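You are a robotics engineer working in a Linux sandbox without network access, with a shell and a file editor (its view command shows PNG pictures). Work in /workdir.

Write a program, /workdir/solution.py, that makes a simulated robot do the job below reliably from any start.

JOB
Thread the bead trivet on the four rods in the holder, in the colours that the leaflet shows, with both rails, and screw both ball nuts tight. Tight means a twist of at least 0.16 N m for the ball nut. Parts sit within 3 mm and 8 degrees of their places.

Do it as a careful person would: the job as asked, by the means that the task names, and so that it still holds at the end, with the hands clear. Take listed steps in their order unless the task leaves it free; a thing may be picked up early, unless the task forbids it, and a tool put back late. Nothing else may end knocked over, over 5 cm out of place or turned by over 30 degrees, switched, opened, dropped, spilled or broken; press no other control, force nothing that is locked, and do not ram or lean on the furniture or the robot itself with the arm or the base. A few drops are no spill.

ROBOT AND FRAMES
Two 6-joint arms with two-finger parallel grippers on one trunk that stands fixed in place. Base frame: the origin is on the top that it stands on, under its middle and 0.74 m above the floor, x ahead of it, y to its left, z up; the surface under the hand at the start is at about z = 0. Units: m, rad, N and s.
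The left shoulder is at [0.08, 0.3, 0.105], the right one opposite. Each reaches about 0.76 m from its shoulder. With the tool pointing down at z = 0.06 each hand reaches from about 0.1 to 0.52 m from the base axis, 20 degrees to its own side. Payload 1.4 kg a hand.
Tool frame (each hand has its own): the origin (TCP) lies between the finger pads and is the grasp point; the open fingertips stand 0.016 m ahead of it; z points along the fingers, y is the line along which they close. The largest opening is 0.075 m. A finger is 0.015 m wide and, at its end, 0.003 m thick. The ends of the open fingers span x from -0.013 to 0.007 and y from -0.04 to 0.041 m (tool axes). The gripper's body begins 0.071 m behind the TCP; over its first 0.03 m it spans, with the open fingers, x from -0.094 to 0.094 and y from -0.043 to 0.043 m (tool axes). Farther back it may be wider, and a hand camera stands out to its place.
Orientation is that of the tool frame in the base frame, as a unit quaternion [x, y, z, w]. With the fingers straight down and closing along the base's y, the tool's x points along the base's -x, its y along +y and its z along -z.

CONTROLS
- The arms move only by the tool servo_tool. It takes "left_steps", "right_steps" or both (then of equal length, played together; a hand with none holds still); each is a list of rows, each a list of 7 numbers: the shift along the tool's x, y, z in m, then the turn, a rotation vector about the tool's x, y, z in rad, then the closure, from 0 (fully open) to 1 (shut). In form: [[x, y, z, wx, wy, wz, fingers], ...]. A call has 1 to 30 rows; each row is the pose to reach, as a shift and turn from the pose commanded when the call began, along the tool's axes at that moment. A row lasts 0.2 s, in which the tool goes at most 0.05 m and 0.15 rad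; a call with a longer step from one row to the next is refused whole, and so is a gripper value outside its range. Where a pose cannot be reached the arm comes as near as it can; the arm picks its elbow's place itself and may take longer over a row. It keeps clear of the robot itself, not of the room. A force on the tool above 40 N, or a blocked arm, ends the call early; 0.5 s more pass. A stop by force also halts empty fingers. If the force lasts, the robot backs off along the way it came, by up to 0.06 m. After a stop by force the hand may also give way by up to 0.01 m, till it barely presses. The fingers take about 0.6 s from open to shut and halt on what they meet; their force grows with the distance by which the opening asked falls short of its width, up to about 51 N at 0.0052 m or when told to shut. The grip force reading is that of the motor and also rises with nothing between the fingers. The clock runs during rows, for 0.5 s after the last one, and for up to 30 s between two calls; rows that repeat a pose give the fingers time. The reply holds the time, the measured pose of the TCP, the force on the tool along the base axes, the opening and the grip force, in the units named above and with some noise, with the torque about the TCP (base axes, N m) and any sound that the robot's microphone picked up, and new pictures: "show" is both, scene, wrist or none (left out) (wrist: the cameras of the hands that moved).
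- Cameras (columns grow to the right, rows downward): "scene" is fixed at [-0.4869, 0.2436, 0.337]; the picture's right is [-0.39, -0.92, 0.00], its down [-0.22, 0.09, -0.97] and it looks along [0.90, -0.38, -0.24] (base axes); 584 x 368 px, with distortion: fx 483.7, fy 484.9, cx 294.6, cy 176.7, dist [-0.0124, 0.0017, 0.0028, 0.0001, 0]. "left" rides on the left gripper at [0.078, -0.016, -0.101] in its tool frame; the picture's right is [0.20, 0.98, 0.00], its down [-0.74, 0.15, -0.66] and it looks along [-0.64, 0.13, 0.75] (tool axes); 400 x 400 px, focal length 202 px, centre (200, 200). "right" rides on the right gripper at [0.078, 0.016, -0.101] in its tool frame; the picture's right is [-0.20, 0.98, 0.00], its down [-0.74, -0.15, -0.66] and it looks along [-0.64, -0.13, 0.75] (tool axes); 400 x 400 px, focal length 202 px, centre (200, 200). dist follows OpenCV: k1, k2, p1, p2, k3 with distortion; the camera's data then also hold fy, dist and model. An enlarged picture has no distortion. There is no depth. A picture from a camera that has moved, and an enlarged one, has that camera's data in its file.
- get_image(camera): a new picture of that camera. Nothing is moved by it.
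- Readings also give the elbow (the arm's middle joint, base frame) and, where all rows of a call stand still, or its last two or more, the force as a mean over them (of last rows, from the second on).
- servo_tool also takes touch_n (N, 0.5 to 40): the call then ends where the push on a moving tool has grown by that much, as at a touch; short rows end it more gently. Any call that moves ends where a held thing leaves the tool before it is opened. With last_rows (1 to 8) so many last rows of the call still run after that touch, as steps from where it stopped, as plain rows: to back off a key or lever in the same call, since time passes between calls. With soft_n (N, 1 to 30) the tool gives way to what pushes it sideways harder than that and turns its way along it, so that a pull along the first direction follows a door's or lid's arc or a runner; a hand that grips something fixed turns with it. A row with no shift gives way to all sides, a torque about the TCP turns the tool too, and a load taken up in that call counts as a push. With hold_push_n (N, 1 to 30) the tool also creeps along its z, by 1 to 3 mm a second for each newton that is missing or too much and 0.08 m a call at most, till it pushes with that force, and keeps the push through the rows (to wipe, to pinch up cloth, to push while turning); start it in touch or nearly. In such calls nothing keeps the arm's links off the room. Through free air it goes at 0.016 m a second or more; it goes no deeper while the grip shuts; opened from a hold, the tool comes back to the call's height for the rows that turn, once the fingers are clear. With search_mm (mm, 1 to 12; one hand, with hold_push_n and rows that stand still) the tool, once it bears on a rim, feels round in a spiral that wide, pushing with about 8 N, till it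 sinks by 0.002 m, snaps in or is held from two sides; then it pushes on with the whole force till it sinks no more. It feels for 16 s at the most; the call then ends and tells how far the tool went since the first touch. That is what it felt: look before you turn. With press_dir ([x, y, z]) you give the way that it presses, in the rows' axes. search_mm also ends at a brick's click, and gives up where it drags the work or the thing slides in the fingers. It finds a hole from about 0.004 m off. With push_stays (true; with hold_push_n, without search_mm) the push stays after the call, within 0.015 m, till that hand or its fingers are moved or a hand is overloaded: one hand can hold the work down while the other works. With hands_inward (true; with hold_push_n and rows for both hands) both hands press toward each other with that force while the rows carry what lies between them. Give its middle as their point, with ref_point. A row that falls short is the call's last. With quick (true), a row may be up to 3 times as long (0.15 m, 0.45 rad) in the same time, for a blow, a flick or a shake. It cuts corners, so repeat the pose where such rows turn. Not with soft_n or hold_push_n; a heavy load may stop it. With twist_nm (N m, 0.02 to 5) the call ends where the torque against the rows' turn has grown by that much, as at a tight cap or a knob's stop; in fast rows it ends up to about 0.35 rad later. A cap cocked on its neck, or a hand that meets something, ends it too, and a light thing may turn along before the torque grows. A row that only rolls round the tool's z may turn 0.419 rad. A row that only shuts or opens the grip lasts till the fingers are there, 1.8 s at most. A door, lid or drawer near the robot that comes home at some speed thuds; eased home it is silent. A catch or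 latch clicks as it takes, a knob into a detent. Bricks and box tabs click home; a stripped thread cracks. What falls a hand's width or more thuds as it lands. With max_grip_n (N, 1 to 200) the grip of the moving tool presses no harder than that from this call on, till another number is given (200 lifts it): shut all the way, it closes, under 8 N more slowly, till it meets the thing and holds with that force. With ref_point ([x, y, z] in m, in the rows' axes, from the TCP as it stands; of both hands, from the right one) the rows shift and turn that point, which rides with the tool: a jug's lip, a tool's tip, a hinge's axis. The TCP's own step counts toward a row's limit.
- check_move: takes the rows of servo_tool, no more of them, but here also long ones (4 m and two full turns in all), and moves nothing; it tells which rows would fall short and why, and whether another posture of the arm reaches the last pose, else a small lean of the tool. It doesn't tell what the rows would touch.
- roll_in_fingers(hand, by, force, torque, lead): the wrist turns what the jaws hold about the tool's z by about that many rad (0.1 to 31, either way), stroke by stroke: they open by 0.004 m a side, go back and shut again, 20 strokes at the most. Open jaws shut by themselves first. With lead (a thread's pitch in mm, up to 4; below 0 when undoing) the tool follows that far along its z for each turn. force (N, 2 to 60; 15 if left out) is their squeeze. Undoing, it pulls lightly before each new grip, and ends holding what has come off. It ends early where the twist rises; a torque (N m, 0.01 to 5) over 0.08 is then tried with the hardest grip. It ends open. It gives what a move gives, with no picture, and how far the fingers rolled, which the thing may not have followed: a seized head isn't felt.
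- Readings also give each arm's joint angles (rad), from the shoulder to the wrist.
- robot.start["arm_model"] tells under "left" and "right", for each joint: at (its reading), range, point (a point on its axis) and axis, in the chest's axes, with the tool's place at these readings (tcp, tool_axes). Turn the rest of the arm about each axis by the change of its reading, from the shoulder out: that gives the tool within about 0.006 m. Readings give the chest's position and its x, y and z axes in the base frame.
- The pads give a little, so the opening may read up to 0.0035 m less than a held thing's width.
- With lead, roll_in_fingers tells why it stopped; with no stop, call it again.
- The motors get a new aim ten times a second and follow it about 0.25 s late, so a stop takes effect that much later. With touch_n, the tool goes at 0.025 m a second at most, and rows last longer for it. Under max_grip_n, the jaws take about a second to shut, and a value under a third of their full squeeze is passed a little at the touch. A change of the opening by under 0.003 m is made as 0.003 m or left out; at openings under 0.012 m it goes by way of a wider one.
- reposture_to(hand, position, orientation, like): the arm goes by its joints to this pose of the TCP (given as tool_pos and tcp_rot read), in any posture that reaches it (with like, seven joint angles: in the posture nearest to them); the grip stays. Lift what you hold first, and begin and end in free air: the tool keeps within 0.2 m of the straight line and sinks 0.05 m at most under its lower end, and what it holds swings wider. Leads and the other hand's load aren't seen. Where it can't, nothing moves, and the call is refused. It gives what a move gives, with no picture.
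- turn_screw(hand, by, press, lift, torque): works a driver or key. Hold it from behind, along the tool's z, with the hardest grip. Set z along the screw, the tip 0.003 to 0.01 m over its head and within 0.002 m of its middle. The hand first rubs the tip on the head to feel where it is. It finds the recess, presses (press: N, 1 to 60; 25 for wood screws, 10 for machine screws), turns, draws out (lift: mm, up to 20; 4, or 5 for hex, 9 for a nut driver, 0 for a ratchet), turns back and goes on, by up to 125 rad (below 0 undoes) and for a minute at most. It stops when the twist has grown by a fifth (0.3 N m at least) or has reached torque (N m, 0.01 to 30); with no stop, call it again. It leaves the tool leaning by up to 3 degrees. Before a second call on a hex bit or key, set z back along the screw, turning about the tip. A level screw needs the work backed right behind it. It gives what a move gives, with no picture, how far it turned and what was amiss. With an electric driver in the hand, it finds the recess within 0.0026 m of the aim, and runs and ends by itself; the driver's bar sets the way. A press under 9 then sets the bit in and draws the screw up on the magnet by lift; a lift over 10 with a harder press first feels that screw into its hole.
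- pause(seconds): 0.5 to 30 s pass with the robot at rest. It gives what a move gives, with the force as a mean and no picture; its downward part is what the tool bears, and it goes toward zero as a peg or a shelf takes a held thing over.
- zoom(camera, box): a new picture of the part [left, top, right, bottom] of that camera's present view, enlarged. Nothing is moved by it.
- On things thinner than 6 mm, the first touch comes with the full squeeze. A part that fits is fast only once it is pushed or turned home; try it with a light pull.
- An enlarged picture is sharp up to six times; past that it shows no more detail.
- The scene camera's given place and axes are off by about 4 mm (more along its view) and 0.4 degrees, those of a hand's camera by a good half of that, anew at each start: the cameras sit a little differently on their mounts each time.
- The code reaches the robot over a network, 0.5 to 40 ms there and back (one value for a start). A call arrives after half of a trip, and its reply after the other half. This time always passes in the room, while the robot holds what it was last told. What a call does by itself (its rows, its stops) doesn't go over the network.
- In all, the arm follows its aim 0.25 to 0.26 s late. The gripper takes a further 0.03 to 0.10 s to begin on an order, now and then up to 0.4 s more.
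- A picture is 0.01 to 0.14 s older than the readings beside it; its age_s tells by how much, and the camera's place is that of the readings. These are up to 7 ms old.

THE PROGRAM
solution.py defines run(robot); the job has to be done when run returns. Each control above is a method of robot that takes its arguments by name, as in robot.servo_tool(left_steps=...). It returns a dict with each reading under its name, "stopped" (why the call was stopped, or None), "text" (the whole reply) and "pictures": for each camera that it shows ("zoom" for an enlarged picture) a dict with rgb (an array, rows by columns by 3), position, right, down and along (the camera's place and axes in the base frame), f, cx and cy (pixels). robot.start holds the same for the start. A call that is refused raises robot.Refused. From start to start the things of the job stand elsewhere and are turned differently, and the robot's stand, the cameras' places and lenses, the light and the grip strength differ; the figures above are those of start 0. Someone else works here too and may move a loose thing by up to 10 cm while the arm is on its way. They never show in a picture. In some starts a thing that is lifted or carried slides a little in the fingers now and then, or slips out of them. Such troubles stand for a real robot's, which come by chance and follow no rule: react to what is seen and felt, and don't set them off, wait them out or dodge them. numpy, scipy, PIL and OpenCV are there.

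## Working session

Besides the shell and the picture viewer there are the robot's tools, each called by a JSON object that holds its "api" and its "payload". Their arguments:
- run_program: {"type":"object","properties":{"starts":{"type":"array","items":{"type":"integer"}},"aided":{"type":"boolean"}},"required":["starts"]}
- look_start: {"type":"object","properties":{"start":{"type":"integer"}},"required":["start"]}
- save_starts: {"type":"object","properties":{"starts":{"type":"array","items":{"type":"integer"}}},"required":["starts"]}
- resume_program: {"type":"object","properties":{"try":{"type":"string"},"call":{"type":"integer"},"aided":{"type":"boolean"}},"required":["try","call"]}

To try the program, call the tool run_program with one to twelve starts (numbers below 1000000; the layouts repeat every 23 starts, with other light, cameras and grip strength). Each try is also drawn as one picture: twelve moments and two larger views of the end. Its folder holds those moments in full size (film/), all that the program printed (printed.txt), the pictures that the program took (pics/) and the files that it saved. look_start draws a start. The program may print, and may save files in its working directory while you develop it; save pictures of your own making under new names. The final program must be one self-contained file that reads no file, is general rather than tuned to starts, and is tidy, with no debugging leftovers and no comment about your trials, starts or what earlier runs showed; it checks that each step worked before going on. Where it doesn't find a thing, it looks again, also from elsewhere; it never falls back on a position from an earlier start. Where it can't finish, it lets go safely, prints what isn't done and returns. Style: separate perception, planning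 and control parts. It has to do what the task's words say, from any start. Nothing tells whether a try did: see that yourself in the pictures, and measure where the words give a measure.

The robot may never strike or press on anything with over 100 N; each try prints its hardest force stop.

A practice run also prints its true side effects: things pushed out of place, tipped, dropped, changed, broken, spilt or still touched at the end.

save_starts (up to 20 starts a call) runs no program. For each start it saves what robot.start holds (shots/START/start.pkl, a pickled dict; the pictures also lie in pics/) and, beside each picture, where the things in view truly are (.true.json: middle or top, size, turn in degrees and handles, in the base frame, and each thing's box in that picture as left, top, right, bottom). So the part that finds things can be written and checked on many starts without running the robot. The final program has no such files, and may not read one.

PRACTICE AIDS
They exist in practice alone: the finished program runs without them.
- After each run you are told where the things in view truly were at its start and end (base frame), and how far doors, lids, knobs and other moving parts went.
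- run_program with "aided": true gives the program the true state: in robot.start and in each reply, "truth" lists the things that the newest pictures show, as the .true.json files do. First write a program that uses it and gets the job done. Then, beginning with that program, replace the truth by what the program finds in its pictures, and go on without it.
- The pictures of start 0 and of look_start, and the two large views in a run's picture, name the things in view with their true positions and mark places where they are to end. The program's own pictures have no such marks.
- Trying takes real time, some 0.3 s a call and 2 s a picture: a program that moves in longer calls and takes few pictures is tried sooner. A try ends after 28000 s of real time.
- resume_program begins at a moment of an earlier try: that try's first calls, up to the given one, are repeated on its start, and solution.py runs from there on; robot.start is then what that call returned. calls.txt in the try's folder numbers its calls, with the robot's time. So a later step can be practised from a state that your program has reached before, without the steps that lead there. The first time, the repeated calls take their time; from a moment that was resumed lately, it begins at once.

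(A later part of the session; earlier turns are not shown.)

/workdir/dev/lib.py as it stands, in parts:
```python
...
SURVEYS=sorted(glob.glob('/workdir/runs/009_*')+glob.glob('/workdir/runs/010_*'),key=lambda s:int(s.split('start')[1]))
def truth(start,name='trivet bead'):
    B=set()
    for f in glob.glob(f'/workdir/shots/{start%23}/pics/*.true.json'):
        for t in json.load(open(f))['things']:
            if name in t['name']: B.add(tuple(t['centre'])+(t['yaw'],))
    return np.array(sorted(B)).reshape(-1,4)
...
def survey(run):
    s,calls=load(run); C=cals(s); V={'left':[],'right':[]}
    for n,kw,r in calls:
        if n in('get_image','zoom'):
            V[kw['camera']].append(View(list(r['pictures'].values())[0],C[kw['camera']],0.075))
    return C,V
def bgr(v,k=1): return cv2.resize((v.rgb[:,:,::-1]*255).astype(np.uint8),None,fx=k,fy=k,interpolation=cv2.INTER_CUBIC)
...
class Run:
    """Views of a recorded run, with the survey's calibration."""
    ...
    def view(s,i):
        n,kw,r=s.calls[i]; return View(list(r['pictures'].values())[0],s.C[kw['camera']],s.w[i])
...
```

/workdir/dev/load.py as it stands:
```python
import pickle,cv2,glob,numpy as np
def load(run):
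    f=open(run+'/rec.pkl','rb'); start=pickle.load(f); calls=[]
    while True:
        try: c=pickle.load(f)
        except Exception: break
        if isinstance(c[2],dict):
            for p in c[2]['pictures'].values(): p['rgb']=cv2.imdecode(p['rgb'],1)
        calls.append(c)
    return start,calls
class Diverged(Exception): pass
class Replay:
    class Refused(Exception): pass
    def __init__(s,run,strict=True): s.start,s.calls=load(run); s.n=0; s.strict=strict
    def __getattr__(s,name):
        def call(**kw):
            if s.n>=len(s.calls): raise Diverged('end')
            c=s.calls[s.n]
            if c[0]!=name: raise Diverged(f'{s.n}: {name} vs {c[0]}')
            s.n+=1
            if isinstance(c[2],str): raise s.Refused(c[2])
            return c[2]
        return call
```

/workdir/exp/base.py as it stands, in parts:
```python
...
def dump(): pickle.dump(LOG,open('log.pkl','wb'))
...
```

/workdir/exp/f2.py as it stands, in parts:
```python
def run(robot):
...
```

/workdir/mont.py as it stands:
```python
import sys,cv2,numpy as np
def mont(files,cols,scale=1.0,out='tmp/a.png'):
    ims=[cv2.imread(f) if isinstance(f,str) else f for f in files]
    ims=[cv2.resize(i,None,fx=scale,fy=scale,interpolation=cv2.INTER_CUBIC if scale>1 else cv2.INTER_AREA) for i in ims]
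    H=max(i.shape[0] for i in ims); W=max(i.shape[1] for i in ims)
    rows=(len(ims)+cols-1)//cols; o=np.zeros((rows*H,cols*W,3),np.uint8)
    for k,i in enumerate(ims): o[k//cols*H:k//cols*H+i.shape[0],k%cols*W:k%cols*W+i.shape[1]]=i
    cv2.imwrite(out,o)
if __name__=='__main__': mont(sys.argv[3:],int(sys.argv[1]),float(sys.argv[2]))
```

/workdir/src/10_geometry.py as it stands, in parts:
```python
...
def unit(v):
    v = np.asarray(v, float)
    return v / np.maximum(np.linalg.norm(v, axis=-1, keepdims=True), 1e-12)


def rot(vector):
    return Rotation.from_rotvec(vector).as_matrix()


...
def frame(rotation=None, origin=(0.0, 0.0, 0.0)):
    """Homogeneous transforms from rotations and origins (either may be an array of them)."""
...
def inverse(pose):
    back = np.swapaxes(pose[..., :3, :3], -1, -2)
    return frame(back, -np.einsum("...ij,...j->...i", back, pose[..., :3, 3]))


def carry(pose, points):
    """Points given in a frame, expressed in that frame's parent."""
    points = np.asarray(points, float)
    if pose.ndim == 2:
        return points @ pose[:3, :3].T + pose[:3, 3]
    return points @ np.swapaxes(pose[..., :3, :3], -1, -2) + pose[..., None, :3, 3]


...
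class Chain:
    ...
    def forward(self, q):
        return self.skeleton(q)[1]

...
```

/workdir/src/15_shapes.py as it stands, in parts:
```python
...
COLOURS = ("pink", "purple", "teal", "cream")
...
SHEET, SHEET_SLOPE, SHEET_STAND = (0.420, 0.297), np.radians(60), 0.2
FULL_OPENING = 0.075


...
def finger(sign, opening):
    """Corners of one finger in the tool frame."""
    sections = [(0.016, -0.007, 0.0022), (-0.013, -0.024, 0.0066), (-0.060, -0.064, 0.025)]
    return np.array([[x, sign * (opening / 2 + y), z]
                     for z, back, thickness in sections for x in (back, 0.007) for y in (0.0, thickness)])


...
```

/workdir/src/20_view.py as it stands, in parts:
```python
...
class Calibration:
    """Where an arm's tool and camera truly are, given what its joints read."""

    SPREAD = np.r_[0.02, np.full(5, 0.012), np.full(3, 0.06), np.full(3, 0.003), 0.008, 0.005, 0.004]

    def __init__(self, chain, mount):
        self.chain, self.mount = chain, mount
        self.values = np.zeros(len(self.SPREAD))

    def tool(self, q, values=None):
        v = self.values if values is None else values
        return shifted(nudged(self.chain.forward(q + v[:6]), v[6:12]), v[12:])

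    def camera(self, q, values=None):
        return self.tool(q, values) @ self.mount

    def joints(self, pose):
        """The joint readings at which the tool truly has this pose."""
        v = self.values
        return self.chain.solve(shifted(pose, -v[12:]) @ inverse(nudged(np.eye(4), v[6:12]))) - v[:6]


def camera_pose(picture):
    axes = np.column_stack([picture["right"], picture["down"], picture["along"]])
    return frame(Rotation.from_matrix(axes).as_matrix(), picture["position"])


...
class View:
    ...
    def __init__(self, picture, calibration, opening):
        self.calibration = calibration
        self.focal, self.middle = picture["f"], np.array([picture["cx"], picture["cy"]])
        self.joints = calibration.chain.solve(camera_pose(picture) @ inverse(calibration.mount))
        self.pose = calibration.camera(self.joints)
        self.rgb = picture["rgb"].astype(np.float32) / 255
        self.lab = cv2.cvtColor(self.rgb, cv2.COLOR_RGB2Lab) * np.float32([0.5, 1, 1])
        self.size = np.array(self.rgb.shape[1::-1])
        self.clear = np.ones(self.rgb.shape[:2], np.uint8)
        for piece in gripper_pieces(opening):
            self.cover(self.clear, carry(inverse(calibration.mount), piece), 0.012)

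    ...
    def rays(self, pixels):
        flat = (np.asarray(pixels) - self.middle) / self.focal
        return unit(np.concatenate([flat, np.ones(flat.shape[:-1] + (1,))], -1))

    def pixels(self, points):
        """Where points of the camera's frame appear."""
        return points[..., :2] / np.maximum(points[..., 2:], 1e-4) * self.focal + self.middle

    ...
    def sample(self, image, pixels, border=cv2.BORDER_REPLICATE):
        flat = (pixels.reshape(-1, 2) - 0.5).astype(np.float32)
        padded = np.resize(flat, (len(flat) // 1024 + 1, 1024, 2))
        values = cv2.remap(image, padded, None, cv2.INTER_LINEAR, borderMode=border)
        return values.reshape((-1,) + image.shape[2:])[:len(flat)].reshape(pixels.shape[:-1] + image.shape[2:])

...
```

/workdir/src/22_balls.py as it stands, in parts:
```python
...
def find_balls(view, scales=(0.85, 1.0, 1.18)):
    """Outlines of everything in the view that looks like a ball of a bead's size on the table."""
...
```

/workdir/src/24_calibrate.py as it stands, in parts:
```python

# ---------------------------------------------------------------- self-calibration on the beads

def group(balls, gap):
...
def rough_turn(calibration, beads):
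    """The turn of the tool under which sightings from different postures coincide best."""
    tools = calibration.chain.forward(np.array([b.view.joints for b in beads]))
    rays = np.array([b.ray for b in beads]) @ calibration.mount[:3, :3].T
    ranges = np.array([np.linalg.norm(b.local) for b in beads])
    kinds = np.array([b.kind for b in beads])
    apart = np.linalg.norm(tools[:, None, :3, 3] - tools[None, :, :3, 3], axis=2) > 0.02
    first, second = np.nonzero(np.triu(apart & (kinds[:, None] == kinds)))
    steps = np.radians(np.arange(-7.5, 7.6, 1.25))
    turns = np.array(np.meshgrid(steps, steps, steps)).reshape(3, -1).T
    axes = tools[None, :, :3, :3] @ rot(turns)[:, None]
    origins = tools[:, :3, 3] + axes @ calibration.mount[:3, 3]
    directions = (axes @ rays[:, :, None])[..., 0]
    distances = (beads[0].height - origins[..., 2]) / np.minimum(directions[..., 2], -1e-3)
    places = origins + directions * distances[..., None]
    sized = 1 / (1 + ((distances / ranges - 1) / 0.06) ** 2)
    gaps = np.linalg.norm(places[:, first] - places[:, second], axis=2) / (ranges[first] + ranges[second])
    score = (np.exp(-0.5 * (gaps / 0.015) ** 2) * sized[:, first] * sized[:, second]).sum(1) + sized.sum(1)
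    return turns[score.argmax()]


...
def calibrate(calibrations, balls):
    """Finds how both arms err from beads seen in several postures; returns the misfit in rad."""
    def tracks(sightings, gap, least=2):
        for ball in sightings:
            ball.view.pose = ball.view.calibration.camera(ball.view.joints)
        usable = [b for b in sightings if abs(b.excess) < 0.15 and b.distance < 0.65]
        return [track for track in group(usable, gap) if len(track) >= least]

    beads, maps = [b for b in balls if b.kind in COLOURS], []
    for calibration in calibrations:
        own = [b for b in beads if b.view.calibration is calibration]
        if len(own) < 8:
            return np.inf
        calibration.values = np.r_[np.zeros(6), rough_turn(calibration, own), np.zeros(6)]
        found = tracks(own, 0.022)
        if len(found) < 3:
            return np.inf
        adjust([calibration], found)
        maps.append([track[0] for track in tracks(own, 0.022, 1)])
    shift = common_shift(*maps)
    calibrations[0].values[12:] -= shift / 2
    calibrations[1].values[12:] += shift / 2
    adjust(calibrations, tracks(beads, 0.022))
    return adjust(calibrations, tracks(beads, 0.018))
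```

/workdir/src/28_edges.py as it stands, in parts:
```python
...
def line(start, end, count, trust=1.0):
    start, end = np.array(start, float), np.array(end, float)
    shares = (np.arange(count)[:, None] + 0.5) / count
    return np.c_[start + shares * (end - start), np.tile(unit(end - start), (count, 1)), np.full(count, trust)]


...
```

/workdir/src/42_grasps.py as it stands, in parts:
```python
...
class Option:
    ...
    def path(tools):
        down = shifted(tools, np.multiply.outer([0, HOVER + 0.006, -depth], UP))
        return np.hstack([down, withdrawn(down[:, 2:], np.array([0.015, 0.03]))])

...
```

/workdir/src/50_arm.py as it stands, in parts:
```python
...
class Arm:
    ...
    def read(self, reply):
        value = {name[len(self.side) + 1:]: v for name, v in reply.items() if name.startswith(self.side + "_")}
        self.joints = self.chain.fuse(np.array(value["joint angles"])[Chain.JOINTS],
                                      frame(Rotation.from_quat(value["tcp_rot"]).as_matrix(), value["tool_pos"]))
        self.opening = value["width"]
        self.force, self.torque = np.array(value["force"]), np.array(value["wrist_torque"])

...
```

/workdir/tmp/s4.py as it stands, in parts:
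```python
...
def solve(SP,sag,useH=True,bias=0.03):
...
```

```bash
cd /workdir && export PYTHONPATH=$PYTHONPATH:/workdir && python3 - <<'E'
s=open('src/20_view.py').read()
s=s.replace('''    """Where an arm's tool and camera truly are, given what its joints read."""

    SPREAD = np.r_[0.02, np.full(5, 0.012), np.full(3, 0.06), np.full(3, 0.003), 0.008, 0.005, 0.004]
''','''    """Where an arm's tool and camera truly are, given what its joints read.

    The values are an offset for each joint, a twist of the tool and a shift of the arm's foot."""

    SPREAD = np.r_[0.02, 0.015, 0.02, np.full(3, 0.05), np.full(3, 0.008), np.full(3, 0.0025), 0.008, 0.005, 0.003]
''')
open('src/20_view.py','w').write(s)
s=open('src/24_calibrate.py').read()
s=s.replace('''    """The turn of the tool under which sightings from different postures coincide best."""
    tools = calibration.chain.forward(np.array([b.view.joints for b in beads]))
''','''    """The offsets of the wrist joints under which sightings from different postures coincide best."""
    views = list({id(b.view): b.view for b in beads}.values())
    joints, view_of = np.array([v.joints for v in views]), [views.index(b.view) for b in beads]
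''')
s=s.replace('''    apart = np.linalg.norm(tools[:, None, :3, 3] - tools[None, :, :3, 3], axis=2) > 0.02
''','''    apart = cdist(joints[view_of], joints[view_of]) > 0.1
''')
s=s.replace('''    axes = tools[None, :, :3, :3] @ rot(turns)[:, None]
    origins = tools[:, :3, 3] + axes @ calibration.mount[:3, 3]
    directions = (axes @ rays[:, :, None])[..., 0]
''','''    cameras = (calibration.chain.forward(joints + np.c_[0 * turns, turns][:, None]) @ calibration.mount)[:, view_of]
    origins, directions = cameras[..., :3, 3], (cameras[..., :3, :3] @ rays[:, :, None])[..., 0]
''')
s=s.replace("rays = np.array([b.ray for b in beads]) @ calibration.mount[:3, :3].T","rays = np.array([b.ray for b in beads])")
s=s.replace("np.r_[np.zeros(6), rough_turn(calibration, own), np.zeros(6)]","np.r_[np.zeros(3), rough_turn(calibration, own), np.zeros(9)]")
open('src/24_calibrate.py','w').write(s)
E
cat > tmp/s6.py <<'E'
import sys; sys.path.insert(0,'dev')
from lib import *
from multiprocessing import Pool
def one(run):
    C,V=survey(run); t=time.time()
    balls=[b for v in V['left']+V['right'] for b in find_balls(v)]; t1=time.time()
    m=calibrate(list(C.values()),balls); T=truth(int(run.split('start')[1]))
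    pickle.dump({k:c.values for k,c in C.items()},open(run+'/cal.pkl','wb'))
    if os.path.exists(run+'/scene.pkl'): os.remove(run+'/scene.pkl')
    for b in balls: b.view.pose=b.view.calibration.camera(b.view.joints)
    B=np.array([b.place for b in balls if b.kind in COLOURS and abs(b.excess)<.15])
    d=B[:,None,:2]-T[None,:,:2]; k=np.linalg.norm(d,axis=2).argmin(1); d=d[np.arange(len(B)),k]; d=d[np.linalg.norm(d,axis=1)<.03]
    return '%s %.1f %s %s %.0fs %.0fs\n   %s\n   %s'%(run,m*1e3,(d.mean(0)*1e3).round(1),(d.std(0)*1e3).round(1),t1-t,time.time()-t1,*[(c.values*1e3).round().astype(int) for c in C.values()])
for r in Pool(2).map(one,SURVEYS): print(r)
E
rm -f runs/011*/*.pkl.bak runs/01[12]*/cal.pkl runs/01[12]*/holder.pkl; OMP_NUM_THREADS=1 python3 tmp/s6.py
```

```text
/workdir/runs/010_start0 1.3 [-14.   -3.5] [1.9 4.9] 11s 1s
   [22  0 -9 47  5 19  3  1 -1  0  1 -1 -3  8 -2]
   [ 13   7  -1  66   1 -37   4   3  -2  -1   2  -1   3  -8   0]
/workdir/runs/010_start2 1.6 [4.7 6.2] [6.6 3.6] 9s 1s
   [-6  2 -8 66 28 65  5  2 -3 -2  3 -1 11  7 -3]
   [ 33  10 -16 -66  25  39  -5  -2   2  -1  -3   0 -11  -7   6]
/workdir/runs/009_start4 1.4 [ 1.1 -1.6] [1.9 5. ] 11s 1s
   [ 18   6   5 -55 -24 -53   4  -5   0   2   2   1  -4   5  -1]
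   [  2   5  -8  16 -13  59  -2   1   2  -1  -1   0   4  -5  -2]
/workdir/runs/010_start7 1.3 [ 5.7 -2.7] [8.  5.9] 9s 1s
   [ 28  -9  -1 -69  31  89   3  -4  -3   1   2   1  -6   8   1]
   [  5   6   1  -2 -12  11  -1   2   0  -1   0   0   6  -8   4]
/workdir/runs/010_start8 1.4 [0.9 0.8] [2.2 1.5] 9s 0s
   [  6   0 -13  22  -8 -16   2  -2   0   1   1  -1   3   4  -4]
   [ 16  11 -19   2   7   5  -5  -1   2   0  -3  -1  -3  -4  -1]
/workdir/runs/009_start9 1.3 [-5.9 -3.3] [0.9 1. ] 9s 1s
   [ 16   9 -20  56  20  68   3   1  -3   0   2  -2   2   1  -5]
   [ 24  17   0   0  49 -27  -7   0   1   0  -5   0  -2  -1   0]
/workdir/runs/010_start11 1.6 [-5.6 -0.8] [1.5 2. ] 9s 0s
   [ 14   6 -13  16  -9 -26  -1   0   1  -1   0  -1  -2   2  -1]
   [  9  -8  -9  47 -22  -6  -2  -3   0   1  -1  -1   2  -2  -2]
/workdir/runs/009_start12 1.5 [-9.2  5. ] [3.1 3.3] 9s 1s
   [ 28 -10  -6  31  42 -52   8  -3  -1   1   5   0  -1   6  -3]
   [ 23   6  -6   2 -36  15  -1  -4   1   1  -1   0   1  -6  -3]
/workdir/runs/010_start15 1.5 [-1.6  3.2] [1.7 1.5] 10s 1s
   [11  5  3  6 35 16  1 -1 -1  0  1  0  1  1  0]
   [ 15  -2   5 -28  12  63   0   0   2   0   0   1  -1  -1   0]
/workdir/runs/010_start16 2.1 [ 8.8 11.5] [2.3 4.7] 9s 1s
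   [  4   1  11 -22  -4  33   1   0  -1   0   1   1   6   2  -1]
   [ 28  15 -14 -78 -19 -20   2 -10  -1   2   2   1  -6  -2   2]
/workdir/runs/010_start18 1.0 [-10.3   4.9] [3.3 4.5] 9s 1s
   [ 14  18  -2  58  58 -37   4   2  -1   0   3  -1   0   3   2]
   [ 15   6  -7  24   7 -22  -2   2   0  -1  -1  -1   0  -3   0]
/workdir/runs/010_start19 1.3 [1.  0.4] [1.9 5.2] 9s 1s
   [ 2 14 -5  4 -1 36  0 -3 -1  1  0  0  1  7  1]
   [  6  -1 -20  21 -13  -3   2  -4  -1   1   1  -1  -1  -7   2]
```

```bash
cd /workdir && export PYTHONPATH=$PYTHONPATH:/workdir && cat > tmp/s7.py <<'E'
import sys; sys.path.insert(0,'dev')
from lib import *
R=Run('runs/012_start2'); ims=[]
for i in (106,135,139,52):
    v=R.view(i); w=R.w[i]; im=bgr(v,1); im=(255*(im/255.)**.55).astype(np.uint8)
    for s in(-1,1):
        P=v.pixels(carry(inverse(v.calibration.mount),finger(s,w))); c=P[2:4].mean(0)
        M=np.array([[4,0,200-4*c[0]+1.5],[0,4,120-4*c[1]+1.5]]); o=cv2.warpAffine(im,M,(400,400),flags=cv2.INTER_CUBIC); Q=((P-c)*4+[200,120]).astype(int)
        for a,b in((0,1),(2,3),(0,2),(1,3),(0,4),(1,5),(2,6),(3,7)): cv2.line(o,tuple(Q[a]),tuple(Q[b]),(0,0,255),1)
        ims.append(o)
mont(ims,4,1)
E
python3 tmp/s7.py
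```

```text
(no output)
```

View /workdir/tmp/a.png

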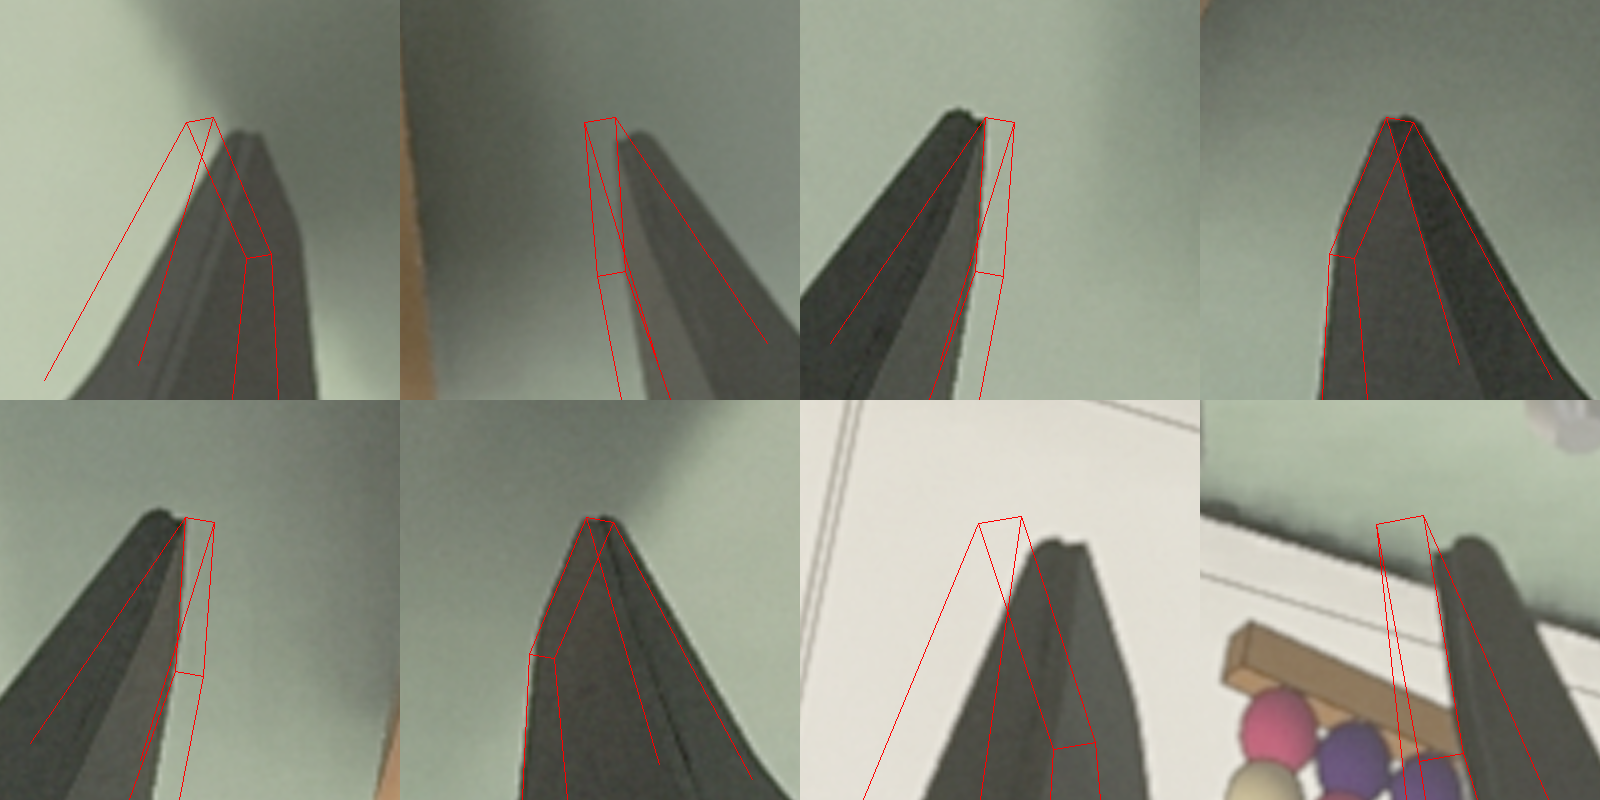

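```bash
cd /workdir && export PYTHONPATH=$PYTHONPATH:/workdir && python3 - <<'E'
s=open('src/20_view.py').read()
s=s.replace("np.full(3, 0.008), np.full(3, 0.0025), 0.008","np.full(3, 0.006), np.full(3, 0.001), 0.008")
s=s.replace("self.chain, self.mount = chain, mount\n","self.chain, self.nominal_mount, self.mount = chain, mount, mount\n")
s=s.replace("camera_pose(picture) @ inverse(calibration.mount))\n        self.pose = calibration.camera(self.joints)\n","camera_pose(picture) @ inverse(calibration.nominal_mount))\n        self.pose, self.opening = calibration.camera(self.joints), opening\n")
open('src/20_view.py','w').write(s)
s=open('src/24_calibrate.py').read()
s=s.replace('''# ---------------------------------------------------------------- self-calibration on the beads
''','''# ---------------------------------------------------------------- self-calibration on fingertips and beads

def find_mount(views):
    """Where the camera sits on the hand, from the tips of the fingers: all that stays dark in every view."""
    view, nominal = views[0], views[0].calibration.nominal_mount
    brightest = np.sort([v.lab[..., 0] for v in views], 0)[-2]
    steps = np.arange(-10, 10, 0.125)
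    tips, rays = np.array([FINGERTIP * [1, sign, 1] + [0, sign * view.opening / 2, 0] for sign in (-1, 1)]), []
    for tip in tips:
        end, root = view.pixels(carry(inverse(nominal), [tip, tip - [0.005, 0, 0.01]]))
        ahead = unit(end - root)
        grid = end + steps[:, None, None] * ahead + steps[:, None] * ahead[::-1] * [1, -1]
        patch = view.sample(brightest, grid)
        dark = patch < (np.percentile(patch, 3) + np.percentile(patch, 70)) / 2
        length = np.argmin(np.r_[dark.sum(1) > 8, False])
        if not 16 < length < len(steps):
            return nominal
        rays.append(nominal[:3, :3] @ view.rays(grid[length - 12:length][dark[length - 12:length]].mean(0)))
    across = np.eye(3) - np.einsum("ni,nj->nij", rays, rays)
    place = np.linalg.solve(across.sum(0), np.einsum("nij,nj->i", across, tips))
    return frame(nominal[:3, :3], place) if np.linalg.norm(place - nominal[:3, 3]) < 0.012 else nominal

''')
open('src/24_calibrate.py','w').write(s)
s=open('src/15_shapes.py').read()
s=s.replace("FULL_OPENING = 0.075\n","FULL_OPENING, FINGERTIP = 0.075, np.array([0.0065, 0.0011, 0.0155])\n")
open('src/15_shapes.py','w').write(s)
E
cat > tmp/s8.py <<'E'
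import sys; sys.path.insert(0,'dev')
from lib import *
A={'left':[],'right':[]}
for run in SURVEYS:
    C,V=survey(run); o=[]
    for side in C:
        vs=[v for v in V[side] if v.focal<300]
        for v in vs: v.opening=.0749
        d=[(find_mount(x)-C[side].nominal_mount)[:3,3]*1e3 for x in (vs,vs[:4],vs[2:])]; A[side].append(d[0]); o.append(str(d[0].round(1))+str((d[1]-d[2]).round(1)))
    print(run[-8:],*o)
for k in A: print(np.mean(A[k],0),np.std(A[k],0))
E
python3 tmp/s8.py
```

```text
0_start0 [ 0.1 -1.   2.6][ 0. -0. -0.] [-1.5 -0.1  3.1][-0.  0. -0.]
0_start2 [-2.9  1.8  4.3][ 0.  -0.  -0.1] [ 2.4 -2.5 -0.8][ 0.2  0.1 -0.3]
9_start4 [-1.2  0.6  5.7][ 0.1  0.1 -0.2] [-1.8 -1.2  2.3][ 0.   0.  -0.1]
0_start7 [-3.5 -2.   1.9][-0.   0.   0.1] [-0.9  0.1  3. ][-0.  -0.   0.2]
0_start8 [ 0.1 -1.   2.1][-0.3 -0.   0.4] [-0.7 -3.9  2.3][-0.  -0.   0.1]
9_start9 [1.3 0.6 1.3][ 0.3 -0.1 -0.6] [-3.3 -2.9  6.2][ 0.  0. -0.]
_start11 [-0.1 -0.1  0.2][-0.2  0.  -0.1] [0.5 0.1 0.5][ 0.1  0.  -0.1]
_start12 [-0.6  4.2  3.4][ 0.6 -0.1  0. ] [-2.  -1.3  2.1][ 0.2  0.1 -0.1]
_start15 [0.6 2.4 3.6][ 0.1  0.  -0.1] [0.3 0.  4.6][ 0.1  0.1 -0.2]
_start16 [-1.1  0.6  5.3][-0. -0. -0.] [ 1.8 -1.9  0.9][ 0.  -0.  -0.1]
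_start18 [-2.   1.6  5.6][-0.1 -0.   0.1] [-4.1 -3.1  2.7][-0.  0.  0.]
_start19 [-1.6 -1.4  4.6][ 0. -0. -0.] [ 4.6  3.2 -1.6][-0.  0.  0.]
[-0.9103  0.5273  3.3882] [1.3731 1.7072 1.7176]
[-0.3891 -1.1284  2.1022] [2.3634 1.8602 2.0625]
```

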